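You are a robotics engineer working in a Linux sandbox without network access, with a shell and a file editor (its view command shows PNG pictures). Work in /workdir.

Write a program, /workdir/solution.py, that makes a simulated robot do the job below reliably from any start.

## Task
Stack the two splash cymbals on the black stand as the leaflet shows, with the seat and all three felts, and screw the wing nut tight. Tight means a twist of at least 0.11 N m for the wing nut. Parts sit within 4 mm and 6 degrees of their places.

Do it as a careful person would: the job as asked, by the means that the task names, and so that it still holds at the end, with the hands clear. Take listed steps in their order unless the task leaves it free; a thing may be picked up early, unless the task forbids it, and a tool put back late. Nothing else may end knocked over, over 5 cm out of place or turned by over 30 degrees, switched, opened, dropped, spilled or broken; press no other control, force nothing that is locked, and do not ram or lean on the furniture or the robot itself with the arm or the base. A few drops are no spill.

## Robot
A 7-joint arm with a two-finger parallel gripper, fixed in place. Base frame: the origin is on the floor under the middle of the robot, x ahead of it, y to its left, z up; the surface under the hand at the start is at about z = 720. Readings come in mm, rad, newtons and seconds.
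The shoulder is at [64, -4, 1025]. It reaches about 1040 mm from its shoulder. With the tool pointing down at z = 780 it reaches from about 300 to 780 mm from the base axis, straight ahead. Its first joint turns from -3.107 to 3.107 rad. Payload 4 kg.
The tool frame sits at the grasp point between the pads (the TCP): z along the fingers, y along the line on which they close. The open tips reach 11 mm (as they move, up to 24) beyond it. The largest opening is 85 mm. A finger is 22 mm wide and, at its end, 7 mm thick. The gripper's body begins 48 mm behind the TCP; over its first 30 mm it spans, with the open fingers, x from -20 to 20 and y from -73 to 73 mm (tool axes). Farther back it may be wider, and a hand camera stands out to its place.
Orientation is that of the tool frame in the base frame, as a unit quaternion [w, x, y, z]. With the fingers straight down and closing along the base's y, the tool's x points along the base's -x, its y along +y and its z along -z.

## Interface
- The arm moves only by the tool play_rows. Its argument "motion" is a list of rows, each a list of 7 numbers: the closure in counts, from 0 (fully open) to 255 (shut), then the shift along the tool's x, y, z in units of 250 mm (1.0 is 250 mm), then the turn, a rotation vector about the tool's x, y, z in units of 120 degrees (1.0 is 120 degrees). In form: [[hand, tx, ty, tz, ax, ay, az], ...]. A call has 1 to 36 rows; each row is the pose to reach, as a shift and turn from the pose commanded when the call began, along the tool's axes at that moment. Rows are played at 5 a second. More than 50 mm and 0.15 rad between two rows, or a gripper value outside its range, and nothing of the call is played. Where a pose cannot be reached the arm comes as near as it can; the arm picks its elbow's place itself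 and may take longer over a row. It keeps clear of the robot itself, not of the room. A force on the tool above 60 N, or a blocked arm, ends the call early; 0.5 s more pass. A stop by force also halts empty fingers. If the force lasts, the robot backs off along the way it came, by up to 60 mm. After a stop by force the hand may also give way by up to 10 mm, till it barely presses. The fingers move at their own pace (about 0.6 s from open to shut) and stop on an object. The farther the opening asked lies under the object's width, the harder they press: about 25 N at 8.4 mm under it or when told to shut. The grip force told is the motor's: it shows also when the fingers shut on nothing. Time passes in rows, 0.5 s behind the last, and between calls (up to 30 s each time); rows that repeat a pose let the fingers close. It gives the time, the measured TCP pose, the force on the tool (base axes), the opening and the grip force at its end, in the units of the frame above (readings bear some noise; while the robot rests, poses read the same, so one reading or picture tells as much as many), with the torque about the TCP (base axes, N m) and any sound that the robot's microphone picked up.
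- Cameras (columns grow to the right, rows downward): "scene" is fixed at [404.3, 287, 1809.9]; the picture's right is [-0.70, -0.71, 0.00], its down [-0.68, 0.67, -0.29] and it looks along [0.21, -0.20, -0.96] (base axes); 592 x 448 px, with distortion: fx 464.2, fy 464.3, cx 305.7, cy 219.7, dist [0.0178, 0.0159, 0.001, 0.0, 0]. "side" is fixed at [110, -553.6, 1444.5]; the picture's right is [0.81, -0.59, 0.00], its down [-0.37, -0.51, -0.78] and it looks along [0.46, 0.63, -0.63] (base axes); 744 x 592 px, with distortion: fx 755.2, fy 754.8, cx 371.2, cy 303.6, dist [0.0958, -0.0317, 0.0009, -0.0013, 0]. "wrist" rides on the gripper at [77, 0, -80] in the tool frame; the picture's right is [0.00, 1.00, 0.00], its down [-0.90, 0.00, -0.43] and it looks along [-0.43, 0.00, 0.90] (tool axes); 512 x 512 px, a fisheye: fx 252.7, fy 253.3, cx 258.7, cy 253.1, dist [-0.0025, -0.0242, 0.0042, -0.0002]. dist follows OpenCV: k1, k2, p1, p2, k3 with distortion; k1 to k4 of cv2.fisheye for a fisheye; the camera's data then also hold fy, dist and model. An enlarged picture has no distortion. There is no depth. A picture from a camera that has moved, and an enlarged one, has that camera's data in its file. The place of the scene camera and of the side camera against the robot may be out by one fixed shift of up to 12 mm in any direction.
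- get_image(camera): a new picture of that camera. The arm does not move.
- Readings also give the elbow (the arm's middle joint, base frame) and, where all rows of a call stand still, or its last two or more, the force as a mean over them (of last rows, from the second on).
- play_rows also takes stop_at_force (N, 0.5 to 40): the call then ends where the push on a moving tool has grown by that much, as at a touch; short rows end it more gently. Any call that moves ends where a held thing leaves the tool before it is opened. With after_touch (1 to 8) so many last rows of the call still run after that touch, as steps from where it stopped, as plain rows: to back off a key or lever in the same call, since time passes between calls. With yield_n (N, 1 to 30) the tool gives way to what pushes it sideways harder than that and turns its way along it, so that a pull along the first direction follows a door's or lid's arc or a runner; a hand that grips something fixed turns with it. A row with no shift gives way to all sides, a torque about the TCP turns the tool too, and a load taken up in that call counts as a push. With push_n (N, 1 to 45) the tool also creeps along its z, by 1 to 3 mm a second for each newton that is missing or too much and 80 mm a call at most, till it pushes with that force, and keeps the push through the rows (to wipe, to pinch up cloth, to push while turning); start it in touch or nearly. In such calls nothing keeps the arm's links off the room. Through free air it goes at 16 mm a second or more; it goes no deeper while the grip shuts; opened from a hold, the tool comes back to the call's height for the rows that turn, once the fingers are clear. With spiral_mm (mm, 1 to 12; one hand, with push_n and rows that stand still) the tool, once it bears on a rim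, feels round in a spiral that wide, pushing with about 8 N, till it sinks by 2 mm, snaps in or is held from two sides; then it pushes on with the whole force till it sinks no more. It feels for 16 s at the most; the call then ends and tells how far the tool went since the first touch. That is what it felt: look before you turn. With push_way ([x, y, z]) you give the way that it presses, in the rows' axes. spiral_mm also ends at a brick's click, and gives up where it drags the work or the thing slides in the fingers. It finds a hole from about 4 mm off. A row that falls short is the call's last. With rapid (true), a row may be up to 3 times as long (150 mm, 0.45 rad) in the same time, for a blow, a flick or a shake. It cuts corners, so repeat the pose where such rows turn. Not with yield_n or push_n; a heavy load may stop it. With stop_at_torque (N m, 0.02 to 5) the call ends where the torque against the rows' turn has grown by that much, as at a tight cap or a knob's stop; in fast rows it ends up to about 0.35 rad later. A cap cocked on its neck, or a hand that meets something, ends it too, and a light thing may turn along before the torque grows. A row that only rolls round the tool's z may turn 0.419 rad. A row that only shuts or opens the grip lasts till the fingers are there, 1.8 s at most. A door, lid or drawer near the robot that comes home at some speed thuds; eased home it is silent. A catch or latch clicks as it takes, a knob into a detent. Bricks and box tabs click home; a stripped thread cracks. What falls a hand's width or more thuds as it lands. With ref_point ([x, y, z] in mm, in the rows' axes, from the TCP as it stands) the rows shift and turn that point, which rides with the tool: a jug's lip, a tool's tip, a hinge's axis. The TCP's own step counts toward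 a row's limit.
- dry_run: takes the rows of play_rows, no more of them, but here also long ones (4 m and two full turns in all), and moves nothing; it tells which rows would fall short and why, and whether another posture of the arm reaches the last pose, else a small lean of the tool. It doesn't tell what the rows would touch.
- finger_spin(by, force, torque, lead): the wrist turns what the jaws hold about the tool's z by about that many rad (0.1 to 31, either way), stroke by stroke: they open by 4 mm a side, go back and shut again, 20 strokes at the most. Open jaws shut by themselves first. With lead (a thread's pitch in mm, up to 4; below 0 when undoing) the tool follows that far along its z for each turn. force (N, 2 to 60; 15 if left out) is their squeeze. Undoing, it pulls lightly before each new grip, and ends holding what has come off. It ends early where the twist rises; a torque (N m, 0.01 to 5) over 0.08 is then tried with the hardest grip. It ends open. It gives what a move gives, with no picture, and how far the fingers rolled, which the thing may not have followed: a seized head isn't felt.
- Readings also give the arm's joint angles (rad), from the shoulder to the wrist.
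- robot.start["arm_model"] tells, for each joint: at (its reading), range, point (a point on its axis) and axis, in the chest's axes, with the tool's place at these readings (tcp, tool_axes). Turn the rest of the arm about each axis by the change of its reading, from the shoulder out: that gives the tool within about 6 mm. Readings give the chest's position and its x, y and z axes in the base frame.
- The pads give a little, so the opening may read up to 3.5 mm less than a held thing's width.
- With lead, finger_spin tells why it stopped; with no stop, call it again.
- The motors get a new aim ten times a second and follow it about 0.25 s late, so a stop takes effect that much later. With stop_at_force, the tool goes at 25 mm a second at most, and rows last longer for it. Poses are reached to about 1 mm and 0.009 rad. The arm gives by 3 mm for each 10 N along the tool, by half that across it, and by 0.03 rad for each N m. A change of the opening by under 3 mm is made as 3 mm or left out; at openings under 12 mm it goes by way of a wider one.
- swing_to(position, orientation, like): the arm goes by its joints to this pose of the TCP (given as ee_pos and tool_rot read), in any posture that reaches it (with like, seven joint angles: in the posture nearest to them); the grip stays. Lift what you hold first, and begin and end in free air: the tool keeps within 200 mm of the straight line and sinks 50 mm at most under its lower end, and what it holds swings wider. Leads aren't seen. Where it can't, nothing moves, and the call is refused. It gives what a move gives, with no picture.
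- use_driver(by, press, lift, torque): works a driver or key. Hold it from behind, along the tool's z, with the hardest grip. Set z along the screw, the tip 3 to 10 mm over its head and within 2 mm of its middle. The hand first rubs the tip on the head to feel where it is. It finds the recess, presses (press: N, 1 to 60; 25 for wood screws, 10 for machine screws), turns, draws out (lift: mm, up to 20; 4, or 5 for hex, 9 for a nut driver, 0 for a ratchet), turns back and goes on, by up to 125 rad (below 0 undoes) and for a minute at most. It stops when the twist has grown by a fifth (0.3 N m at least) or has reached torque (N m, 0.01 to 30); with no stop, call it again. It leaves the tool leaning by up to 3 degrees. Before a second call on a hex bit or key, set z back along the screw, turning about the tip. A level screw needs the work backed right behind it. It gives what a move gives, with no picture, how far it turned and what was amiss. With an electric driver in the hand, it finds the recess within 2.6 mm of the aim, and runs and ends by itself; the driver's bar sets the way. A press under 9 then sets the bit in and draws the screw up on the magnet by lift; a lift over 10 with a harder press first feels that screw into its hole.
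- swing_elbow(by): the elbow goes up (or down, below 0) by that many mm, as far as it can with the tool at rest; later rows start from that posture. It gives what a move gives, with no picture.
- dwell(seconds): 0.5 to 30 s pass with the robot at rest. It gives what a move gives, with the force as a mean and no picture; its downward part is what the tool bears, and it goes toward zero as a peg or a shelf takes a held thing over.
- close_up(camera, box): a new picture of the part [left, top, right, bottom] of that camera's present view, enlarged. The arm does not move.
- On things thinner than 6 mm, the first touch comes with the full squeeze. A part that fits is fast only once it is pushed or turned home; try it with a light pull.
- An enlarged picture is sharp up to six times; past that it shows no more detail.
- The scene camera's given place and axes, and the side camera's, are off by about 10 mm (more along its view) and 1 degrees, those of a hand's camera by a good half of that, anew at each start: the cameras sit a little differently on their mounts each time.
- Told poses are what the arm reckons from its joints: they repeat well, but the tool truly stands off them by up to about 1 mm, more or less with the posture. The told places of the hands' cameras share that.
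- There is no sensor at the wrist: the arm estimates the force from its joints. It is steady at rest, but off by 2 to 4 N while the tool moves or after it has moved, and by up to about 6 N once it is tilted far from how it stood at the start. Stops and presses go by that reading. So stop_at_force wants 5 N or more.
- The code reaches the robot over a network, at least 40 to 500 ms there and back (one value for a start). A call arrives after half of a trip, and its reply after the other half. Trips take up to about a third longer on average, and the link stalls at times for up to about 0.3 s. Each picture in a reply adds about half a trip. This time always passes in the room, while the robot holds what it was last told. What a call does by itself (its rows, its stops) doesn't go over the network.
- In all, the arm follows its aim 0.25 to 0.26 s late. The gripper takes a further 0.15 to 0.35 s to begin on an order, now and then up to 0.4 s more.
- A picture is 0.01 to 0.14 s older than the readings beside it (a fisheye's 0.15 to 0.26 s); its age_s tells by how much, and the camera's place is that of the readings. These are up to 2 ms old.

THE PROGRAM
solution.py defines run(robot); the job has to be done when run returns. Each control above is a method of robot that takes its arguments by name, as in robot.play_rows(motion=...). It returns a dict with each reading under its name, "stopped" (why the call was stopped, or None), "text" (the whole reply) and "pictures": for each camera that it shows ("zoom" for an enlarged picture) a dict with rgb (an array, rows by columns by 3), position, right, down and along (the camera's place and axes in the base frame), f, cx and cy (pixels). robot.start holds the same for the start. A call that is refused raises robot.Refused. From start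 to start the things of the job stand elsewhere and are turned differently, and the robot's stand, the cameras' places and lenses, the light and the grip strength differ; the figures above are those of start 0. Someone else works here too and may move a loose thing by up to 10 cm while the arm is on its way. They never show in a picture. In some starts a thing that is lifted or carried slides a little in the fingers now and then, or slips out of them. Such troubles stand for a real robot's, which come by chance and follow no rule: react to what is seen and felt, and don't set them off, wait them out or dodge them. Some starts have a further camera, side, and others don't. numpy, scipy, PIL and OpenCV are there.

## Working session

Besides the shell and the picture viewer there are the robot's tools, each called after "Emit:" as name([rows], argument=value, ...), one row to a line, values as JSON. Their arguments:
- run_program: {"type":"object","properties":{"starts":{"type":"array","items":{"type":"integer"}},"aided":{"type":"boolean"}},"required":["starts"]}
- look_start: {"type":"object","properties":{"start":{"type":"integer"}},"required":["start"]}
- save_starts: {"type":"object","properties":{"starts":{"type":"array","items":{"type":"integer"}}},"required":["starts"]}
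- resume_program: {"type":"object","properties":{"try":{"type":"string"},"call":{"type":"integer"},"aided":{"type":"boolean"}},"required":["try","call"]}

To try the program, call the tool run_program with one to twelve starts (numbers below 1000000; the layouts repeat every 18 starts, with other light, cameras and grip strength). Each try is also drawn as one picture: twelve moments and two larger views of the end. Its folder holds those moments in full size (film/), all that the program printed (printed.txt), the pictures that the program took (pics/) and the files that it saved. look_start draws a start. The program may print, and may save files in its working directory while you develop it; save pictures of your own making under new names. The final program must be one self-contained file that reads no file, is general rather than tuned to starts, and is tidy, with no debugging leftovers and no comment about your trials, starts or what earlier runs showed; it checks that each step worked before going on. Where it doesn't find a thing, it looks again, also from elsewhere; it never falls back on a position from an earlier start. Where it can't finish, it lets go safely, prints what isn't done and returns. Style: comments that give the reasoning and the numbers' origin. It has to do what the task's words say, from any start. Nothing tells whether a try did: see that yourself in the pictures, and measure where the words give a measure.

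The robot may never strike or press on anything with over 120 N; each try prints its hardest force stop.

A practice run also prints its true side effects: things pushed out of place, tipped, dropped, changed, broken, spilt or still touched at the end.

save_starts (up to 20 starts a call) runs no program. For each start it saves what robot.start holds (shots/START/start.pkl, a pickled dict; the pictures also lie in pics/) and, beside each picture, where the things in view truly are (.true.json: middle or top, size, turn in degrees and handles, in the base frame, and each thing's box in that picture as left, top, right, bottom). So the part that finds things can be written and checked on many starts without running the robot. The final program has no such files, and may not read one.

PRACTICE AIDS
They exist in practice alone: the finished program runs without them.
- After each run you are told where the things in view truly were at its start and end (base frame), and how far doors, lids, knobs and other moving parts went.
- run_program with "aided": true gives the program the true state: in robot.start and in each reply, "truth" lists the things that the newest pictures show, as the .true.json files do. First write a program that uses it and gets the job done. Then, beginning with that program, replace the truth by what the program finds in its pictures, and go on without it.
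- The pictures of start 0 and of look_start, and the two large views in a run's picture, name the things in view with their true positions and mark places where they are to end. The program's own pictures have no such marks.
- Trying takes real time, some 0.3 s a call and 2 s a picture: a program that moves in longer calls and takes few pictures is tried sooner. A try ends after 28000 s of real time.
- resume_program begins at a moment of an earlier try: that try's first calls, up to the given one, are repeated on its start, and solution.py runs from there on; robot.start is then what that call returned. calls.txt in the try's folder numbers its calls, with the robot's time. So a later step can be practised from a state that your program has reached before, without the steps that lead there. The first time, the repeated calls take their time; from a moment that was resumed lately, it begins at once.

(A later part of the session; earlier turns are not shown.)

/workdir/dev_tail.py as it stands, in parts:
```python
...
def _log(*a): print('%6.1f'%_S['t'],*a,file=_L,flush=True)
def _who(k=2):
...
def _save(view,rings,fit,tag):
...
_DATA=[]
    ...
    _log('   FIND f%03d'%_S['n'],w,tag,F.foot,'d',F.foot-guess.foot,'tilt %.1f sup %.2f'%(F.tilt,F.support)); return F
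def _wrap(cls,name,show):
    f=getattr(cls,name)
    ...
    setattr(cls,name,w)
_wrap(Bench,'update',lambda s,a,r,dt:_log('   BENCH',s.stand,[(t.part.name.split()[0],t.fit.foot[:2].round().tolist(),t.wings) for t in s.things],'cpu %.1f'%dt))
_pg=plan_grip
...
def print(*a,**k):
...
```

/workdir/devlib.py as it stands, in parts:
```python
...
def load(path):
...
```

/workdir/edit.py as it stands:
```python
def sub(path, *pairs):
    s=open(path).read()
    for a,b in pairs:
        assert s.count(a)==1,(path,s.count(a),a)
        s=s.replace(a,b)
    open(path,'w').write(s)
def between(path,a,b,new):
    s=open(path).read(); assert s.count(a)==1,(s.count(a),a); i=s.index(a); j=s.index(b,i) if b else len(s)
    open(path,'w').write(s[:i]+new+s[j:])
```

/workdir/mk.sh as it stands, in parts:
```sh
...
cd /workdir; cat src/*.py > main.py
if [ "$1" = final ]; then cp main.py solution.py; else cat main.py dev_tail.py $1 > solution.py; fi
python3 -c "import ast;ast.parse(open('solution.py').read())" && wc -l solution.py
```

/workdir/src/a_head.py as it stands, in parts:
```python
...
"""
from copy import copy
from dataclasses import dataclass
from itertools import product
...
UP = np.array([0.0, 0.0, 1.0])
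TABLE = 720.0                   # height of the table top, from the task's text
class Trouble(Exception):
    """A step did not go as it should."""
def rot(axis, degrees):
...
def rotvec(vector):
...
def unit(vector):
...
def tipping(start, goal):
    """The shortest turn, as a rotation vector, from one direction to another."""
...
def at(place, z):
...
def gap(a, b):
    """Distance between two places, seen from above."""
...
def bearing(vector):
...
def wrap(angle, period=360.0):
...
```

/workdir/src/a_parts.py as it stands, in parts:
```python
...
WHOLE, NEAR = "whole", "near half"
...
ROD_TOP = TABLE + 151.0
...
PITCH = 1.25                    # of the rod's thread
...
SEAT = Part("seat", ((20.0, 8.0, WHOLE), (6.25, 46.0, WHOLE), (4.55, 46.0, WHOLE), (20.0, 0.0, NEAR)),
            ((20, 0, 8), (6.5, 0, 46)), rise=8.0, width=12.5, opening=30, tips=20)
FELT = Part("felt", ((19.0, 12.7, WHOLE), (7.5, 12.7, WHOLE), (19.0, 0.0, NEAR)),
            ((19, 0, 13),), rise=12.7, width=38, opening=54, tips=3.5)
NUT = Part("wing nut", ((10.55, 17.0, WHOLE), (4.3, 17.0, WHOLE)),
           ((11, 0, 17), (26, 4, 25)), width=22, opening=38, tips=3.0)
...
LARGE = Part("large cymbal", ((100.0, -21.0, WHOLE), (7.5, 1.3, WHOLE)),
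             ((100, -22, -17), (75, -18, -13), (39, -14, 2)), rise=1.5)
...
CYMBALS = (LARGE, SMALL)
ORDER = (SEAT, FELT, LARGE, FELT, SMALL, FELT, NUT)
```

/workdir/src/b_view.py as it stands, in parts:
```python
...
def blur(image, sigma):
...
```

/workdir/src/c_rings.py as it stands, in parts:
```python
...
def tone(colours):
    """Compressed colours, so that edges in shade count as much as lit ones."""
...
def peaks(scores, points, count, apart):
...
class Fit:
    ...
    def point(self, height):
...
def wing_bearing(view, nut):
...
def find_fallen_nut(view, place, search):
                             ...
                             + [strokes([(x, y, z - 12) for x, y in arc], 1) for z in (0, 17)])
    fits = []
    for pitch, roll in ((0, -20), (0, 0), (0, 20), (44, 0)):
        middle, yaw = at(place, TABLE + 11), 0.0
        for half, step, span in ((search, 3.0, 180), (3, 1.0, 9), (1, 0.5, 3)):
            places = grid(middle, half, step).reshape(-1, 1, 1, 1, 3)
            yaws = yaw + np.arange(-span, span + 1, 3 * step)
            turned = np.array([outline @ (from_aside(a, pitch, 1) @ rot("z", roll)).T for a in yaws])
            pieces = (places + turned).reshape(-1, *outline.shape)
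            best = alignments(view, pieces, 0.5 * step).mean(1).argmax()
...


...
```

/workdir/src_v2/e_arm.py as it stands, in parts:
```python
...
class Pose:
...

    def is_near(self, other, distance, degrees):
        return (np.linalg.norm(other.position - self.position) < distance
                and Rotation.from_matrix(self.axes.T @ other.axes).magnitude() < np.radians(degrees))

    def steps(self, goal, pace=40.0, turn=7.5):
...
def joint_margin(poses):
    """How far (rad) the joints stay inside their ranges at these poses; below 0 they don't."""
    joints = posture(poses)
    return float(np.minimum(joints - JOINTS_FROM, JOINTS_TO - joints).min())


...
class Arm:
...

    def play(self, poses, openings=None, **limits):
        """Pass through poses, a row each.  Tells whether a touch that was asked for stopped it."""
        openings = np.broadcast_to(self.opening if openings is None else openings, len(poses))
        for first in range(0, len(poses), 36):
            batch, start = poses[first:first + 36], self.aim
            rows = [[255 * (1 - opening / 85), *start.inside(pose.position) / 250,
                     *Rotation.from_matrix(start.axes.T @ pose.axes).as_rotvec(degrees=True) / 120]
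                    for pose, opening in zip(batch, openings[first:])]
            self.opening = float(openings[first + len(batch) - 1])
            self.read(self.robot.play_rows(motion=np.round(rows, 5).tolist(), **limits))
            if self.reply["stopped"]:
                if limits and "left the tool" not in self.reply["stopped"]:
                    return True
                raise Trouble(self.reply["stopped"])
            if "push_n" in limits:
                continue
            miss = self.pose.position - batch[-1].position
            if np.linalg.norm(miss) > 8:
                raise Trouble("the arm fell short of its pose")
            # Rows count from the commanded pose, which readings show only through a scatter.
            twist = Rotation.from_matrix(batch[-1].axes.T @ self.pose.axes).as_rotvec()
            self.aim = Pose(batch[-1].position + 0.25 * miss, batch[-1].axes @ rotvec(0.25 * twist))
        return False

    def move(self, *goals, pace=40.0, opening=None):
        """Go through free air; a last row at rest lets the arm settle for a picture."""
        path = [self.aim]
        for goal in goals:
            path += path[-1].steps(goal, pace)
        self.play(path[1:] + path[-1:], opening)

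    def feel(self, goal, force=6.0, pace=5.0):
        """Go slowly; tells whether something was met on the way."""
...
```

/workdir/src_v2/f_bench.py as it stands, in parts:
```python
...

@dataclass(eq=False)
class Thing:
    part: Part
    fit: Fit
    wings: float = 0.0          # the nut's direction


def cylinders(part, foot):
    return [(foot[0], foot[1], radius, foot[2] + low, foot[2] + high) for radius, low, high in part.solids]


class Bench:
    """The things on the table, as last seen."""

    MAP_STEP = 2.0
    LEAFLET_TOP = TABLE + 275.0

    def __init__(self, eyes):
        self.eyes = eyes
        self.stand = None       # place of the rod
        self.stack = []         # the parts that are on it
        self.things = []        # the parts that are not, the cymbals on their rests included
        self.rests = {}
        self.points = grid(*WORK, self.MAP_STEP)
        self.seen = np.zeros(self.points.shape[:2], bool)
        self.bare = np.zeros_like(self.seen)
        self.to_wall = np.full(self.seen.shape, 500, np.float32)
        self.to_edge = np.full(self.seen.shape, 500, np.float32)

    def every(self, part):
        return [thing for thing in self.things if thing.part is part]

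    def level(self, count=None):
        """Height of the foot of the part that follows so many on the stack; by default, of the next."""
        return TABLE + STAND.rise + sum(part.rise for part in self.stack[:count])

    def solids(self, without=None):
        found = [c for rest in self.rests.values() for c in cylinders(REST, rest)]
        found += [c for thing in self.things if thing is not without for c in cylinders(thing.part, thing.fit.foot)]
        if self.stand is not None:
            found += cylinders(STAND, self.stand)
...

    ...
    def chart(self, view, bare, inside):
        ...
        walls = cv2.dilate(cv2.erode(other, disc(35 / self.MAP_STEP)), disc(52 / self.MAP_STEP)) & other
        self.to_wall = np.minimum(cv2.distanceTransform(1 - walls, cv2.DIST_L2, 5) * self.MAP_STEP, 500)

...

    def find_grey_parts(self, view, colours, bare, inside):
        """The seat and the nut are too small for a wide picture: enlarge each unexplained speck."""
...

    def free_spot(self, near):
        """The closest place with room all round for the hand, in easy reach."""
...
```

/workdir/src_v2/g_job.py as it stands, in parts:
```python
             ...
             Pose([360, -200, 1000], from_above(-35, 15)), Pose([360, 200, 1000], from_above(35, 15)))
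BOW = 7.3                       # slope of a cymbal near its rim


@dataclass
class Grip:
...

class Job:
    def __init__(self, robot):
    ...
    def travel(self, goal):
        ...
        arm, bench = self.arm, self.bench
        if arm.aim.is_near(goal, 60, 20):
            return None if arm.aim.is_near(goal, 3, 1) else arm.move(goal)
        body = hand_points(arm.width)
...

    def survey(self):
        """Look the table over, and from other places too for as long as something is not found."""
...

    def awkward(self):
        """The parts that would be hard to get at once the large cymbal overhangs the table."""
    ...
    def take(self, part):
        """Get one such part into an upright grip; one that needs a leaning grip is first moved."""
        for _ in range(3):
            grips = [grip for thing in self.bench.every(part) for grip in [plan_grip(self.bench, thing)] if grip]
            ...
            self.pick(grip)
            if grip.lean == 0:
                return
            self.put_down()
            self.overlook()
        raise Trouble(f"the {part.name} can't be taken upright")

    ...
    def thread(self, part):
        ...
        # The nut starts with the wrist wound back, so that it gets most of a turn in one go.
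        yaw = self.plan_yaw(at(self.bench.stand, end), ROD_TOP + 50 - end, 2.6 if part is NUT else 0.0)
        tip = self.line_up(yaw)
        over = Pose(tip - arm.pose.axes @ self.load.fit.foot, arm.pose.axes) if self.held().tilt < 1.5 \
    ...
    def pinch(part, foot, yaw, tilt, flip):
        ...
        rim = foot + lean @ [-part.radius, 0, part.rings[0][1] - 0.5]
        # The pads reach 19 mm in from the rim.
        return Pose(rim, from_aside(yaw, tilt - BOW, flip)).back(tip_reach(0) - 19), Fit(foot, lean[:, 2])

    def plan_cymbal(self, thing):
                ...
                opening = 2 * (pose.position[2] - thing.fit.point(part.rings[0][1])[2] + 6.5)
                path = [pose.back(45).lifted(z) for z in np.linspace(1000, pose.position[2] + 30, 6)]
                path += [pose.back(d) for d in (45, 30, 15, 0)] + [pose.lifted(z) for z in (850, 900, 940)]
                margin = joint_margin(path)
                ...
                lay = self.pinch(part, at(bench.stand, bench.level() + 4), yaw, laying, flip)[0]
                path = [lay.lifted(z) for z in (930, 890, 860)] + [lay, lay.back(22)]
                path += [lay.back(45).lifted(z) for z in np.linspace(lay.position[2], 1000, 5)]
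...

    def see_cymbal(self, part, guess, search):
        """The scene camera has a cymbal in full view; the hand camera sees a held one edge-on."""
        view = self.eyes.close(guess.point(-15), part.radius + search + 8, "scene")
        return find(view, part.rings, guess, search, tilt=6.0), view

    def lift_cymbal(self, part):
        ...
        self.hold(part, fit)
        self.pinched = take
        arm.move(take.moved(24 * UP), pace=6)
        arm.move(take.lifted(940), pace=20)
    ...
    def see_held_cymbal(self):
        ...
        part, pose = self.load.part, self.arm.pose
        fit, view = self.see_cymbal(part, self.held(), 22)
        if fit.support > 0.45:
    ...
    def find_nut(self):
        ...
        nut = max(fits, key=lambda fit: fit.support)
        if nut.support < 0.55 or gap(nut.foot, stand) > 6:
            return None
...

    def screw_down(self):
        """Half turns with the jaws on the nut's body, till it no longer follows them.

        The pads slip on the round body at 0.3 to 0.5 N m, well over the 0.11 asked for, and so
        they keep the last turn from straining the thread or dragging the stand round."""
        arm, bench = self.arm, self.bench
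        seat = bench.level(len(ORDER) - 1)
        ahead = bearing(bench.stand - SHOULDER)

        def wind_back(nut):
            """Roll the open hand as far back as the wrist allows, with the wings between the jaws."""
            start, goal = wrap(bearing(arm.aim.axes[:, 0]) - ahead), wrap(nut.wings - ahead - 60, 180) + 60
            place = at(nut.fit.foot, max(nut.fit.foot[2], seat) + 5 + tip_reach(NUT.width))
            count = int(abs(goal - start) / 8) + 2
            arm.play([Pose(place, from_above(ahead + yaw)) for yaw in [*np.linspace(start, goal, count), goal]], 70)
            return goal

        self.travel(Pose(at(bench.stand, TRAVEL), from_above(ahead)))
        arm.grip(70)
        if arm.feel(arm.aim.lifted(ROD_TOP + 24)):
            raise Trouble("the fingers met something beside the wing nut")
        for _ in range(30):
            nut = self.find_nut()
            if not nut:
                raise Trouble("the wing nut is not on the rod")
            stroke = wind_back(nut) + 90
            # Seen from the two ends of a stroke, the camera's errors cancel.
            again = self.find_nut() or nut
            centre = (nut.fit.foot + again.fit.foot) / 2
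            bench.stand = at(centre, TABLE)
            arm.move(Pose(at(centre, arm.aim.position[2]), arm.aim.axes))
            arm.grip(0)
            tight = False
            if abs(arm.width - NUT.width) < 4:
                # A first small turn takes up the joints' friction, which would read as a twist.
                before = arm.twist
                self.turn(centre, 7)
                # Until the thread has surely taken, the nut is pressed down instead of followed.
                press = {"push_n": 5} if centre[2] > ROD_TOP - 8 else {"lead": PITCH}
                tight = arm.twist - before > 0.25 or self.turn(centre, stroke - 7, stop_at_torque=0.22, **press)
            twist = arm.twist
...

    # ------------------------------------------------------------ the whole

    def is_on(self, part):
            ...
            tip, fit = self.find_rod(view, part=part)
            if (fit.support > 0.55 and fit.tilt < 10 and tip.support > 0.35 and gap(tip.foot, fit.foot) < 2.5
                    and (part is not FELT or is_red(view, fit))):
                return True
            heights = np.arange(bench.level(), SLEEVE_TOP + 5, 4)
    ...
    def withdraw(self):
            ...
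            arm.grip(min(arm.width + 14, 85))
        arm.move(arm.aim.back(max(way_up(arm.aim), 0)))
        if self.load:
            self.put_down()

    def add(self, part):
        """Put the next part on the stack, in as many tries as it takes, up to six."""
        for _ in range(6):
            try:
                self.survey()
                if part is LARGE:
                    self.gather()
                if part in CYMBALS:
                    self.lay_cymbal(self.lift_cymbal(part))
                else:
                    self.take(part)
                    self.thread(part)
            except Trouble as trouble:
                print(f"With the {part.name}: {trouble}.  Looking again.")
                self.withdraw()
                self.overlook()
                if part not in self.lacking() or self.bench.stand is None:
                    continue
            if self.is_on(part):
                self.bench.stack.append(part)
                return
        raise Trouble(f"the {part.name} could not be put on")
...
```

```bash
cd /workdir && python3 - <<'E'
from edit import *
# ---------------- arm
sub('src/e_arm.py',
('''    def is_near(self, other, distance, degrees):
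        return (np.linalg.norm(other.position - self.position) < distance
                and Rotation.from_matrix(self.axes.T @ other.axes).magnitude() < np.radians(degrees))
''','''    def distance(self, other):
        """The way to another pose, with a degree counted as 3 mm."""
        turn = np.degrees(Rotation.from_matrix(self.axes.T @ other.axes).magnitude())
        return max(np.linalg.norm(other.position - self.position), 3 * turn)
'''),
('''    """How far (rad) the joints stay inside their ranges at these poses; below 0 they don't."""
    joints = posture(poses)
    return float(np.minimum(joints - JOINTS_FROM, JOINTS_TO - joints).min())''',
'''    """How far (rad) the joints stay inside their ranges at these poses, and the wrist from being
    straight, where it would have to spin.  Below 0 they don't."""
    joints = posture(poses)
    return float(min(np.minimum(joints - JOINTS_FROM, JOINTS_TO - joints).min(), np.abs(joints[:, 5]).min() - 0.15))'''))
between('src/e_arm.py','    def play(self','    def move(self','''    def play(self, poses, openings=None, **limits):
        """Pass through poses, a row each.  Tells whether a touch that was asked for stopped it."""
        openings = np.broadcast_to(self.opening if openings is None else openings, len(poses))
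        first, shortfalls = 0, 0
        while first < len(poses):
            batch, start = poses[first:first + 36], self.aim
            rows = [[255 * (1 - opening / 85), *start.inside(pose.position) / 250,
                     *Rotation.from_matrix(start.axes.T @ pose.axes).as_rotvec(degrees=True) / 120]
                    for pose, opening in zip(batch, openings[first:])]
            self.opening = float(openings[first + len(batch) - 1])
            self.read(self.robot.play_rows(motion=np.round(rows, 5).tolist(), **limits))
            if self.reply["stopped"]:
                if limits and "left the tool" not in self.reply["stopped"]:
                    return True
                raise Trouble(self.reply["stopped"])
            miss = self.pose.position - batch[-1].position
            if "push_n" in limits:
                first += len(batch)
            elif np.linalg.norm(miss) < 7:
                # Rows count from the commanded pose, which readings show only through a scatter.
                twist = Rotation.from_matrix(batch[-1].axes.T @ self.pose.axes).as_rotvec()
                self.aim = Pose(batch[-1].position + 0.25 * miss, batch[-1].axes @ rotvec(0.25 * twist))
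                first += len(batch)
            elif shortfalls < 2:
                # A row that falls short ends the call: take the path up again where the arm is.
                first += int(np.argmin([self.pose.distance(pose) for pose in batch]))
                shortfalls += 1
            else:
                raise Trouble("the arm fell short of its pose")
        return False

''')
# ---------------- bench
sub('src/f_bench.py',
('''    wings: float = 0.0          # the nut's direction

''','''    wings: float = 0.0          # the direction of an upright nut's wings

    @property
    def fallen(self):
        return self.fit.tilt > 45

    @property
    def place(self):
        """The foot; for a fallen nut, the spot of the table under its middle."""
        return at(self.fit.point(12), TABLE) if self.fallen else self.fit.foot

'''),
('''        self.rests = {}
''','''        self.rests = {}
        self.touched = set()    # the kinds of part that the hand has been at
        self.clutter = []       # places where a close look showed no part
'''),
('cylinders(thing.part, thing.fit.foot)]','cylinders(thing.part, thing.place)]'),
('''        self.to_wall = np.minimum(cv2.distanceTransform(1 - walls, cv2.DIST_L2, 5) * self.MAP_STEP, 500)''',
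'''        self.to_wall = np.minimum(cv2.distanceTransform(1 - walls, cv2.DIST_L2, 5), 250) * self.MAP_STEP'''))
between('src/f_bench.py','    def find_grey_parts','    def free_spot','''    def identify(self, view, part, place, search):
        """A small part near a place, or None.  Good fits show 80 % of their edges, chance ones 60 at most."""
        thing = Thing(part, find(view, part.rings, Fit(place), search))
        if part is NUT and NUT in self.touched and thing.fit.support < 0.8:
            fallen = find_fallen_nut(view, place, search)
            if fallen.support > max(0.68, thing.fit.support):
                return Thing(NUT, fallen)
        if thing.fit.support < 0.6 or is_red(view, thing.fit) != (part is FELT):
            return None
        if part is NUT:
            thing.wings = wing_bearing(view, thing.fit)
        return thing

    def find_grey_parts(self, view, colours, bare, inside):
        """The seat and the nut are too small for a wide picture: enlarge each unexplained speck."""
        missing = [part for part in (SEAT, NUT) if part not in self.stack and not self.every(part)]
        shade = tone(colours)
        sharp = np.linalg.norm(blur(shade, 0.7) - blur(shade, 3.0), axis=-1)
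        open_table = inside & ~self.covered(view, 8) & (self.to_wall > 8) & (self.to_edge > 15)
        specks = blur(sharp * (open_table & ~bare), 5.0)
        for place, strength in peaks(specks, self.points, 6, 45):
            if not missing or strength < 0.015:
                break
            close = self.eyes.close(place, 50)
            found = [thing for part in missing for thing in [self.identify(close, part, place, 30)]
                     if thing and not any(gap(thing.place, spot) < 8 for spot in self.clutter)]
            if found:
                best = max(found, key=lambda thing: thing.fit.support)
                self.note(best)
                missing.remove(best.part)

''')
# ---------------- job
between('src/g_job.py','@dataclass\nclass Grip','class Job','''@dataclass
class Grip:
    thing: Thing
    pose: Pose
    opening: float
    lean: float
    room: float


def way_up(pose):
    """How far back along the fingers the travelling height lies."""
    return (TRAVEL - pose.position[2]) / -pose.axes[2, 2]


def approaches(thing):
    """Groups of ways to take a small part, the best first, as (yaw, lean, roll, degrees askew)."""
    if thing.fallen:
        # Across its wing tips, and with the hand over its top, a fallen nut can be stood up again.
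        foot = bearing(-thing.fit.axis)
        for lean, roll in ((15, 0), (5, 0), (50, 180), (42, 180)):
            yield [(foot + off, lean, roll, off) for off in (0, -8, 8)]
    if thing.part is NUT and not thing.fallen:
        # The wings have to stay between the jaws; they have 36 degrees of play there.
        yaws = [(thing.wings + off + half, off) for off in (0, -12, 12, -24, 24) for half in (0, 180)]
    else:
        yaws = [(yaw, 0) for yaw in range(0, 360, 10)]
    for lean in (0, 15, 25, 35, 45, 52, 58):
        yield [(yaw, lean, roll, off) for yaw, off in yaws for roll in ((180, 0) if lean else (180,))]


def plan_grip(bench, thing):
    """The best grip on a small part that leaves room for the hand, or None."""
    part, tight = thing.part, []
    if thing.fallen:
        spot, width, opening, tips = at(thing.fit.point(17), TABLE), 50, 66, 1.5
    else:
        spot, width, opening, tips = thing.fit.foot, part.width, part.opening, part.tips
    hand = hand_points(opening)
    for group in approaches(thing):
        options = []
        for yaw, lean, roll, askew in group:
            # The grip's middle lies 6 mm up the pads; a leaning finger's corner reaches lower.
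            height = tips + 11 * np.sin(np.radians(lean)) + 6 * np.cos(np.radians(lean))
            pose = Pose(spot + height * UP, from_above(yaw, lean, roll)).back(tip_reach(width) - 6)
            path = [pose.back(d) for d in np.linspace(0, way_up(pose), 14)]
            if joint_margin(path) > 0:
                carried = part_points(part, Fit(pose.inside(thing.place), pose.axes[2]))
                room = min(bench.room(path, hand, thing), bench.room(path[1:], carried, thing) + 3)
                merit = min(room, 15) - abs(posture([pose])[0, 6]) - abs(askew) / 8
                options.append((merit, Grip(thing, pose, opening, lean, room)))
        roomy = [option for option in options if option[1].room > 7]
        if roomy:
            return max(roomy, key=lambda option: option[0])[1]
        tight += [grip for _, grip in options if grip.room > 2.5]
    return max(tight, key=lambda grip: grip.room - grip.lean / 15, default=None)


''')
sub('src/g_job.py',
('''        if arm.aim.is_near(goal, 60, 20):
            return None if arm.aim.is_near(goal, 3, 1) else arm.move(goal)''',
'''        if arm.aim.distance(goal) < 60:
            return None if arm.aim.distance(goal) < 3 else arm.move(goal)'''))
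between('src/g_job.py','    def survey(self)','    def awkward','''    def looks(self):
        """Poses from which to see what the overlook does not: under the large cymbal, and behind things."""
        if LARGE in self.bench.stack and self.bench.stand is not None:
            ahead = bearing(self.bench.stand - SHOULDER)
            for yaw in ahead + np.array([150, 90, 30, -30, -90, -150]):
                yield Pose(at(self.bench.stand + 130 * rot("z", yaw)[:, 0], TRAVEL), from_above(yaw))
        yield from FAR_LOOKS

    def survey(self):
        """Look the table over, and from other places too for as long as something is not found."""
        self.overlook()
        for pose in self.looks():
            if self.lacking() and joint_margin([pose]) > 0 and self.bench.room([pose], hand_points(85)) > 20:
                self.travel(pose)
                self.bench.update(self.eyes.wide())
        if self.bench.stand is None:
            raise Trouble("the stand is not in sight")

    # ------------------------------------------------------------ the small parts

    def sight(self, thing, search):
        """Find a small part afresh where a grip on it was planned.  Gives how far off that it is."""
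        view = self.eyes.close(thing.place + 15 * UP, thing.part.radius + search + 8)
        seen, was = self.bench.identify(view, thing.part, thing.place, search), copy(thing)
        if not seen:
            self.bench.things.remove(thing)
            raise Trouble(f"the {thing.part.name} is no longer where it was")
        thing.fit, thing.wings = seen.fit, seen.wings
        turned = max(abs(wrap(seen.wings - was.wings, 180)), np.degrees(np.linalg.norm(tipping(seen.fit.axis, was.fit.axis))))
        if gap(seen.place, was.place) > search / 2 or turned > 14:
            raise Trouble(f"the {thing.part.name} has moved")
        return seen.place - was.place

    def pick(self, grip):
        thing, pose, arm, bench = grip.thing, grip.pose, self.arm, self.bench
        part = thing.part
        self.travel(pose.back(way_up(pose)))
        arm.move(pose.back(55), opening=grip.opening)
        try:
            pose = pose.moved(self.sight(thing, 14))
        except Trouble:
            bench.clutter += [thing.place] * (thing not in bench.things)
            raise
        bench.touched.add(part)
        bench.clutter = []
        arm.move(pose.back(32))
        if arm.feel(pose, 8) and arm.pose.distance(pose) > 4:
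            raise Trouble(f"the fingers met something beside the {part.name}")
        self.sight(thing, 7)
        arm.grip(0)
        # A felt squashes to 0.7 of its width; a fallen nut may be caught at any.
        if not 0.6 * part.width < arm.width < (grip.opening if thing.fallen else part.width + 3):
            raise Trouble(f"the jaws missed the {part.name}")
        bench.things.remove(thing)
        self.hold(part, thing.fit)
        self.load.fit.foot[1] = 0.0         # the jaws have centred it
        arm.move(pose.back(12), pose.back(way_up(pose)), pace=30)

    def holding_pose(self, foot, yaw, tilt=0.0):
        """The pose that has the load's foot at a place, its axis at most so far from upright,
        and the tool turned to a yaw."""
        held = self.held()
        righting = tipping(held.axis, UP) * max(1 - tilt / max(held.tilt, 0.01), 0)
        axes = rotvec(righting) @ self.arm.pose.axes
        axes = rot("z", yaw - bearing(np.cross(axes[:, 1], -UP))) @ axes
        return Pose(foot - axes @ self.load.fit.foot, axes)

    def plan_yaw(self, foot, rise, tilt=0.0, wrist=0.0):
        """The yaw with room for lowering the load to a place, near a wrist angle (rad), or None."""
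        body, options = hand_points(self.arm.width + 16), []
        body = body[body[:, 2] < -20]       # the finger tips are meant to come close
        for yaw in range(0, 360, 10):
            pose = self.holding_pose(foot, yaw, tilt)
            path = [pose.moved(z * UP) for z in np.linspace(0, rise, 8)]
            if pose.axes[2, 2] < -0.5 and joint_margin(path) > 0:
                room = self.bench.room(path, body)
                options += [(min(room, 20) - 4 * abs(posture([pose])[0, 6] - wrist), yaw)] * (room > 2)
        return max(options)[1] if options else None

    def put_down(self):
        """Stand the load on a free spot of the table.  A nut that was taken up lying is turned as far
        toward upright as the hand can lean; from 30 degrees it falls onto its foot by itself."""
        arm = self.arm
        spot = self.bench.free_spot(at(arm.pose.position, TABLE))
        for tilt in range(0, 140, 4):
            foot = spot + (11 * np.sin(np.radians(tilt)) + 17 * max(-np.cos(np.radians(tilt)), 0)) * UP
            yaw = self.plan_yaw(foot, TRAVEL - TABLE, tilt)
            if yaw is not None:
                pose = self.holding_pose(foot, yaw, tilt)
                self.travel(pose.lifted(TRAVEL))
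                arm.move(pose.moved(20 * UP))
                arm.feel(pose.moved(0.3 * UP))
                self.let_go(min(max(self.load.part.opening, arm.width + 16), 85))
                arm.move(arm.aim.lifted(TRAVEL))
                return
        raise Trouble(f"no room to put the {self.load.part.name} down")

    def let_go(self, opening):
        self.load = None
        self.arm.grip(opening)

''')
sub('src/g_job.py',
('''        """Get one such part into an upright grip; one that needs a leaning grip is first moved."""
        for _ in range(3):''','''        """Get one such part into an upright grip; one that needs another grip is first set down anew."""
        for _ in range(4):'''),
('''            if grip.lean == 0:
                return
            self.put_down()
            self.overlook()
        raise''','''            if grip.lean == 0 and not grip.thing.fallen:
                return
            self.put_down()
            self.survey()
        raise'''),
('''ROD_TOP + 50 - end, 2.6 if part is NUT else 0.0)
''','''ROD_TOP + 50 - end, wrist=2.6 if part is NUT else 0.0)
        if yaw is None:
            raise Trouble("no room for the hand at the stand")
'''),
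('''        # The pads reach 19 mm in from the rim.
        return Pose(rim, from_aside(yaw, tilt - BOW, flip)).back(tip_reach(0) - 19), Fit(foot, lean[:, 2])''',
'''        return Pose(rim, from_aside(yaw, tilt - BOW, flip)).back(tip_reach(0) - OVERLAP), Fit(foot, lean[:, 2])'''),
('''BOW = 7.3                       # slope of a cymbal near its rim
''','''BOW = 7.3                       # slope of a cymbal near its rim
OVERLAP = 30.0                  # how far the 37 mm long pads reach in from a cymbal's rim
CLEAR = OVERLAP + 24.0          # how far back from there the fingers pass the rim freely
'''))
s=open('src/g_job.py').read()
s=s.replace('.back(45)','.back(CLEAR)').replace('for d in (45, 30, 15, 0)]','for d in np.linspace(CLEAR, 0, 4)]').replace('lay.back(22)','lay.back(CLEAR / 2)')
open('src/g_job.py','w').write(s)
sub('src/g_job.py',
('''        guess.point(-15), part.radius + search + 8, "scene")
        return find(view, part.rings, guess, search, tilt=6.0), view''' if 0 else '''        return find(view, part.rings, guess, search, tilt=6.0), view''',
'''        fits = []
        for sag in sags:
            turn = rotvec(np.radians(sag) * unit(np.cross(UP, self.arm.pose.axes[:, 2])))
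            foot = self.arm.pose.position + turn @ (guess.foot - self.arm.pose.position)
            fits.append(find(view, part.rings, Fit(foot, turn @ guess.axis), search, tilt=6.0))
            if fits[-1].support > 0.7:
                break
        return max(fits, key=lambda fit: fit.support), view'''),
('''    def see_cymbal(self, part, guess, search):
        """The scene camera has a cymbal in full view; the hand camera sees a held one edge-on."""''',
'''    def see_cymbal(self, part, guess, search, sags=(0,)):
        """A cymbal at the fingers, which may hang from them by some angle more than guessed.
        The scene camera has it in full view, where the hand camera sees it edge-on."""'''),
('''self.see_cymbal(part, self.held(), 22)''','''self.see_cymbal(part, self.held(), 22, (0, 8, 16, -8))'''),
('''        if nut.support < 0.55 or gap''','''        if nut.support < 0.75 or gap'''))
between('src/g_job.py','    def screw_down','    # ------------------------------------------------------------ the whole','''    def screw_down(self):
        """Half turns with the jaws on the nut's body, till it no longer follows them.

        The arm reads a twist only to about 0.2 N m, so the proof is taken from the pads: they slip
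        on the round body at 0.3 to 0.5 N m, well over the 0.11 asked for.  That also keeps the last
        turn from straining the thread or dragging the stand round."""
        arm, bench = self.arm, self.bench
        seat = bench.level(len(ORDER) - 1)
        ahead = bearing(bench.stand - SHOULDER)

        def wind_back(nut):
            """Roll the open hand as far back as the wrist allows, with the wings between the jaws."""
            start, goal = wrap(bearing(arm.aim.axes[:, 0]) - ahead), wrap(nut.wings - ahead - 60, 180) + 60
            place = at(nut.fit.foot, max(nut.fit.foot[2], seat) + 5 + tip_reach(NUT.width))
            count = int(abs(goal - start) / 8) + 2
            arm.play([Pose(place, from_above(ahead + yaw)) for yaw in [*np.linspace(start, goal, count), goal]], 70)
            return goal

        self.travel(Pose(at(bench.stand, TRAVEL), from_above(ahead)))
        arm.grip(70)
        if arm.feel(arm.aim.lifted(ROD_TOP + 24)):
            raise Trouble("the fingers met something beside the wing nut")
        nut, resisted = self.find_nut(), False
        for _ in range(36):     # the 9 turns down to the felt take about 18 strokes
            if not nut:
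                raise Trouble("the wing nut is not to be seen on the rod")
            stroke = wind_back(nut) + 90
            # Seen from the two ends of a stroke, the camera's errors cancel.
            before = self.find_nut() or nut
            centre = (nut.fit.foot + before.fit.foot) / 2
            bench.stand = at(centre, TABLE)
            arm.move(Pose(at(centre, arm.aim.position[2]), arm.aim.axes))
            arm.grip(0)
            gripped = abs(arm.width - NUT.width) < 4
            testing = gripped and resisted and centre[2] < seat + 6
            if testing:
                self.turn(centre, 26)       # within the wings' play between the jaws
            elif gripped:
                # A first small turn takes up the joints' friction, which would read as a twist.
                twist = arm.twist
                self.turn(centre, 7)
                # Until the thread has surely taken, the nut is pressed down instead of followed.
                press = {"push_n": 5} if centre[2] > ROD_TOP - 8 else {"lead": PITCH}
                resisted = arm.twist - twist > 0.25 or self.turn(centre, stroke - 7, stop_at_torque=0.22, **press)
            arm.grip(70)
            nut = self.find_nut()
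            if testing and nut:
                followed = abs(wrap(before.wings - nut.wings, 180))
                if followed < 11:
                    arm.move(arm.aim.lifted(TRAVEL))
                    return
                resisted = followed < 19
        raise Trouble("the wing nut does not get tight")

''')
sub('src/g_job.py',
('''            if (fit.support > 0.55 and fit.tilt < 10 and tip.support > 0.35 and gap(tip.foot, fit.foot) < 2.5
                    and (part is not FELT or is_red(view, fit))):
                return True''','''            threaded = part in CYMBALS or (tip.support > 0.35 and gap(tip.foot, fit.foot) < 2.5)
            if fit.support > 0.55 and fit.tilt < 10 and threaded and (part is not FELT or is_red(view, fit)):
                return True'''),
('''        arm.move(arm.aim.back(max(way_up(arm.aim), 0)))
        if self.load:''','''        # Straight up where that is free, else back the way that the fingers came.
        rise = arm.aim.lifted(max(TRAVEL, arm.aim.position[2]))
        free = self.bench.room(arm.aim.steps(rise, 15), hand_points(arm.width)) > 3
        arm.move(rise if free else arm.aim.back(max(way_up(arm.aim), 0)))
        if self.load:'''))
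between('src/g_job.py','    def add(self, part)',None,'''    def add(self, part):
        """Put the next part on the stack.  After a slip it is sought and taken again."""
        for _ in range(12):
            try:
                self.withdraw()
                self.survey()
                if part not in self.lacking() or part not in self.bench.touched:
                    if part is LARGE:
                        self.gather()
                    if part in CYMBALS:
                        self.lay_cymbal(self.lift_cymbal(part))
                    else:
                        self.take(part)
                        self.thread(part)
                if self.is_on(part):
                    self.bench.stack.append(part)
                    return
            except Trouble as trouble:
                print(f"With the {part.name}: {trouble}.  Looking again.")
        raise Trouble(f"the {part.name} could not be put on")
''')
E
grep -n "is_near" src/*.py; sed -n '/def add/,$p' src/g_job.py
```

```text
    def add(self, part):
        """Put the next part on the stack.  After a slip it is sought and taken again."""
        for _ in range(12):
            try:
                self.withdraw()
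                self.survey()
                if part not in self.lacking() or part not in self.bench.touched:
                    if part is LARGE:
                        self.gather()
                    if part in CYMBALS:
                        self.lay_cymbal(self.lift_cymbal(part))
                    else:
                        self.take(part)
                        self.thread(part)
                if self.is_on(part):
                    self.bench.stack.append(part)
                    return
            except Trouble as trouble:
                print(f"With the {part.name}: {trouble}.  Looking again.")
        raise Trouble(f"the {part.name} could not be put on")
```

```bash
cd /workdir && python3 - <<'E'
from edit import *
between('src/g_job.py','    def add(self, part)',None,'''    def add(self, part):
        """Put the next part on the stack.  After a slip or a miss it is sought and taken again."""
        for attempt in range(12):
            try:
                if attempt:
                    self.withdraw()
                    self.overlook()
                # A step that was cut short may still have left the part in its place.
                if not (attempt and part in self.bench.touched and part in self.lacking() and self.is_on(part)):
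                    self.survey()
                    if part is LARGE:
                        self.gather()
                    if part in CYMBALS:
                        self.lay_cymbal(self.lift_cymbal(part))
                    else:
                        self.take(part)
                        self.thread(part)
                    if not self.is_on(part):
                        raise Trouble("it is not in its place")
                if part is NUT:
                    self.screw_down()
                self.bench.stack.append(part)
                return
            except (Trouble, self.arm.robot.Refused) as trouble:
                print(f"With the {part.name}: {trouble}.  Looking again.")
        raise Trouble(f"the {part.name} could not be put on")


def run(robot):
    job = Job(robot)
    try:
        job.prepare()
        for part in ORDER:
            job.add(part)
        print("The stack is complete and the wing nut is tight.")
    except (Trouble, robot.Refused) as trouble:
        left = ", ".join(part.name for part in ORDER[len(job.bench.stack):])
        print(f"Stopped: {trouble}.  Not in place: {left}.  The wing nut is not tight.")
    with suppress(Trouble, robot.Refused):
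        job.withdraw()
        job.travel(OVERLOOK)
''')
sub('src/a_head.py',('from copy import copy\n','from contextlib import suppress\nfrom copy import copy\n'))
sub('src/g_job.py',
('''            testing = gripped and resisted and centre[2] < seat + 6
''','''            testing = gripped and resisted
'''),
('''                if followed < 11:
                    arm.move(arm.aim.lifted(TRAVEL))
                    return
''','''                if followed < 11 and centre[2] > seat + 6:
                    raise Trouble("it sticks on the thread")
                if followed < 11:
                    return
'''),
('''        self.pinched = take
''','''        bench.touched.add(part)
        self.pinched = take
'''))
s=open('dev_tail.py').read()
s=s.replace("[(t.part.name.split()[0],t.fit.foot[:2].round().tolist(),t.wings) for t in s.things]","[(t.part.name.split()[0],t.place[:2].round().tolist(),'FALLEN' if t.fallen else t.wings) for t in s.things]")
s=s.replace("def _wrap(cls","""_ffn=find_fallen_nut
def find_fallen_nut(view,place,search):
    F=_ffn(view,place,search); _save(view,NUT.rings+((11,0,WHOLE),),F,'fallen'); _DATA[-1].update(guess=(place,UP),search=search)
    _log('   FALLEN f%03d'%_S['n'],_who(),F.point(12),'dir %.0f tilt %.0f sup %.2f'%(bearing(F.axis),F.tilt,F.support)); return F
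def _wrap(cls""")
open('dev_tail.py','w').write(s)
E
cat > x_drop.py <<'E'

def _run(robot):
    job=Job(robot); arm=job.arm; job.prepare(); job.survey()
    rng=np.random.default_rng(int(abs(job.bench.stand[0]*10)))
    drops=0
    for k in range(12):
        try:
            if k: job.withdraw()
            job.survey(); job.take(NUT)
            print('TAKEN upright after',drops)
            if drops==4: job.put_down(); break
            spot=job.bench.free_spot(at(arm.pose.position,TABLE))
            job.travel(Pose(at(spot,TRAVEL),from_above(bearing(spot-SHOULDER)+rng.uniform(-90,90))))
            p=Pose(at(spot,830),arm.aim.axes@rot('x',rng.uniform(15,40)*rng.choice([-1,1])))
            arm.move(p); job.let_go(85); arm.move(arm.aim.lifted(TRAVEL)); drops+=1
            print('DROPPED')
        except Trouble as t: print(t)
E
./mk.sh x_drop.py
```

```text
1655 solution.py
```

Emit:
run_program(starts=[39,41,42,46], aided=true)

```text
start 39: the program ran to its end; ended at 208 s after 129 calls; force stops 0; side effects: none; picture: runs/018_start39/film.png
truly, at the start (base frame, mm): cymbal stand middle [651.0, -36.0, 795.0], turned 41.0 degrees; cymbal seat middle [441.0, 173.0, 743.0], turned 175.0 degrees; cymbal felt middle [601.0, 115.0, 726.0], turned -105.0 degrees; large splash cymbal middle [544.0, 279.0, 780.0], turned -93.0 degrees; cymbal felt middle [486.0, -22.0, 726.0], turned -144.0 degrees; small splash cymbal middle [496.0, -301.0, 781.0], turned -72.0 degrees; cymbal felt middle [627.0, -220.0, 726.0], turned -175.0 degrees; wing nut middle [388.0, -60.0, 732.0], turned 84.0 degrees; cymbal rest middle [496.0, -301.0, 760.0], turned -72.0 degrees
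truly, at the end (base frame, mm): cymbal stand middle [651.0, -36.0, 795.0], turned 41.0 degrees; cymbal seat middle [441.0, 173.0, 743.0], turned 175.0 degrees; cymbal felt middle [601.0, 115.0, 726.0], turned -105.0 degrees; large splash cymbal middle [544.0, 279.0, 780.0], turned -93.0 degrees; cymbal felt middle [486.0, -22.0, 726.0], turned -144.0 degrees; small splash cymbal middle [496.0, -301.0, 781.0], turned -72.0 degrees; cymbal felt middle [627.0, -220.0, 726.0], turned -175.0 degrees; wing nut middle [448.0, 27.0, 731.0], turned 152.0 degrees; cymbal rest middle [544.0, 279.0, 760.0], turned -93.0 degrees; cymbal rest middle [496.0, -301.0, 760.0], turned -72.0 degrees
TAKEN upright after 0
DROPPED
the wing nut has moved
the wing nut has moved
the wing nut has moved
the wing nut has moved
the wing nut has moved
the wing nut has moved
the wing nut has moved
the wing nut has moved
the wing nut has moved
the wing nut has moved
the wing nut has moved

start 41: the program ran to its end; ended at 309 s after 199 calls; force stops 0; side effects: none; picture: runs/018_start41/film.png
truly, at the start (base frame, mm): cymbal stand middle [713.0, -32.0, 795.0], turned 106.0 degrees; cymbal seat middle [858.0, -122.0, 743.0], turned -100.0 degrees; cymbal felt middle [715.0, -161.0, 726.0], turned 95.0 degrees; large splash cymbal middle [732.0, 275.0, 780.0], turned -100.0 degrees; cymbal felt middle [534.0, -222.0, 726.0], turned 152.0 degrees; small splash cymbal middle [793.0, -330.0, 781.0], turned -101.0 degrees; cymbal felt middle [561.0, 18.0, 726.0], turned 112.0 degrees; wing nut middle [647.0, -217.0, 732.0], turned 53.0 degrees
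truly, at the end (base frame, mm): cymbal stand middle [713.0, -32.0, 795.0], turned 106.0 degrees; cymbal seat middle [858.0, -122.0, 743.0], turned -100.0 degrees; cymbal felt middle [715.0, -161.0, 726.0], turned 95.0 degrees; large splash cymbal middle [732.0, 275.0, 780.0], turned -100.0 degrees; cymbal felt middle [534.0, -222.0, 726.0], turned 152.0 degrees; small splash cymbal middle [793.0, -330.0, 781.0], turned -101.0 degrees; cymbal felt middle [561.0, 18.0, 726.0], turned 112.0 degrees; wing nut middle [661.0, -234.0, 731.0], turned 52.0 degrees
TAKEN upright after 0
DROPPED
the wing nut has moved
the wing nut has moved
the wing nut has moved
the wing nut is no longer where it was
the wing nut has moved
the wing nut is no longer where it was
the wing nut is no longer where it was
the wing nut has moved
the wing nut is no longer where it was
no wing nut is in sight and in reach
no wing nut is in sight and in reach

start 42: the program ran to its end; ended at 221 s after 150 calls; force stops 0; side effects: none; picture: runs/018_start42/film.png
truly, at the start (base frame, mm): cymbal stand middle [642.0, 75.0, 795.0], turned -103.0 degrees; cymbal seat middle [476.0, 37.0, 743.0], turned 171.0 degrees; cymbal felt middle [414.0, -95.0, 726.0], turned -23.0 degrees; large splash cymbal middle [630.0, 398.0, 780.0], turned -126.0 degrees; cymbal felt middle [479.0, -98.0, 726.0], turned -3.0 degrees; small splash cymbal middle [700.0, -224.0, 781.0], turned -78.0 degrees; cymbal felt middle [576.0, 242.0, 726.0], turned -25.0 degrees; wing nut middle [642.0, -99.0, 732.0], turned 129.0 degrees; cymbal rest middle [630.0, 398.0, 760.0], turned -126.0 degrees
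truly, at the end (base frame, mm): cymbal stand middle [642.0, 75.0, 795.0], turned -103.0 degrees; cymbal seat middle [476.0, 37.0, 743.0], turned 171.0 degrees; cymbal felt middle [414.0, -95.0, 726.0], turned -23.0 degrees; large splash cymbal middle [630.0, 398.0, 780.0], turned -126.0 degrees; cymbal felt middle [471.0, -99.0, 726.0], turned -3.0 degrees; small splash cymbal middle [700.0, -224.0, 781.0], turned -78.0 degrees; cymbal felt middle [576.0, 242.0, 726.0], turned -25.0 degrees; wing nut middle [476.0, -95.0, 744.0], turned 10.0 degrees
TAKEN upright after 0
DROPPED
TAKEN upright after 1
the held thing left the tool; the commanded pose is now the measured one
stopped in row 3: the held thing left the tool; the commanded pose is now the measured one
the wing nut is no longer where it was
no wing nut is in sight and in reach
no wing nut is in sight and in reach
no wing nut is in sight and in reach
no wing nut is in sight and in reach
no wing nut is in sight and in reach
no wing nut is in sight and in reach
no wing nut is in sight and in reach
no wing nut is in sight and in reach

start 46: the program ran to its end; ended at 213 s after 157 calls; force stops 0; side effects: none; picture: runs/018_start46/film.png
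truly, at the start (base frame, mm): cymbal stand middle [689.0, -7.0, 795.0], turned 108.0 degrees; cymbal seat middle [718.0, 137.0, 743.0], turned -99.0 degrees; cymbal felt middle [464.0, -188.0, 726.0], turned 125.0 degrees; large splash cymbal middle [582.0, 310.0, 780.0], turned -97.0 degrees; cymbal felt middle [458.0, -53.0, 726.0], turned 167.0 degrees; small splash cymbal middle [751.0, -214.0, 781.0], turned -65.0 degrees; cymbal felt middle [632.0, -147.0, 726.0], turned -70.0 degrees; wing nut middle [511.0, 112.0, 732.0], turned -124.0 degrees; cymbal rest middle [751.0, -214.0, 760.0], turned -65.0 degrees
truly, at the end (base frame, mm): cymbal stand middle [689.0, -7.0, 795.0], turned 108.0 degrees; cymbal seat middle [718.0, 137.0, 743.0], turned -99.0 degrees; cymbal felt middle [464.0, -188.0, 726.0], turned 125.0 degrees; large splash cymbal middle [582.0, 310.0, 780.0], turned -97.0 degrees; cymbal felt middle [458.0, -53.0, 726.0], turned 167.0 degrees; small splash cymbal middle [751.0, -214.0, 781.0], turned -65.0 degrees; cymbal felt middle [632.0, -147.0, 726.0], turned -70.0 degrees; wing nut middle [319.0, 175.0, 731.0], turned 29.0 degrees
TAKEN upright after 0
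DROPPED
TAKEN upright after 1
DROPPED
no wing nut is in sight and in reach
no wing nut is in sight and in reach
no wing nut is in sight and in reach
no wing nut is in sight and in reach
no wing nut is in sight and in reach
no wing nut is in sight and in reach
no wing nut is in sight and in reach
no wing nut is in sight and in reach
no wing nut is in sight and in reach
no wing nut is in sight and in reach
```

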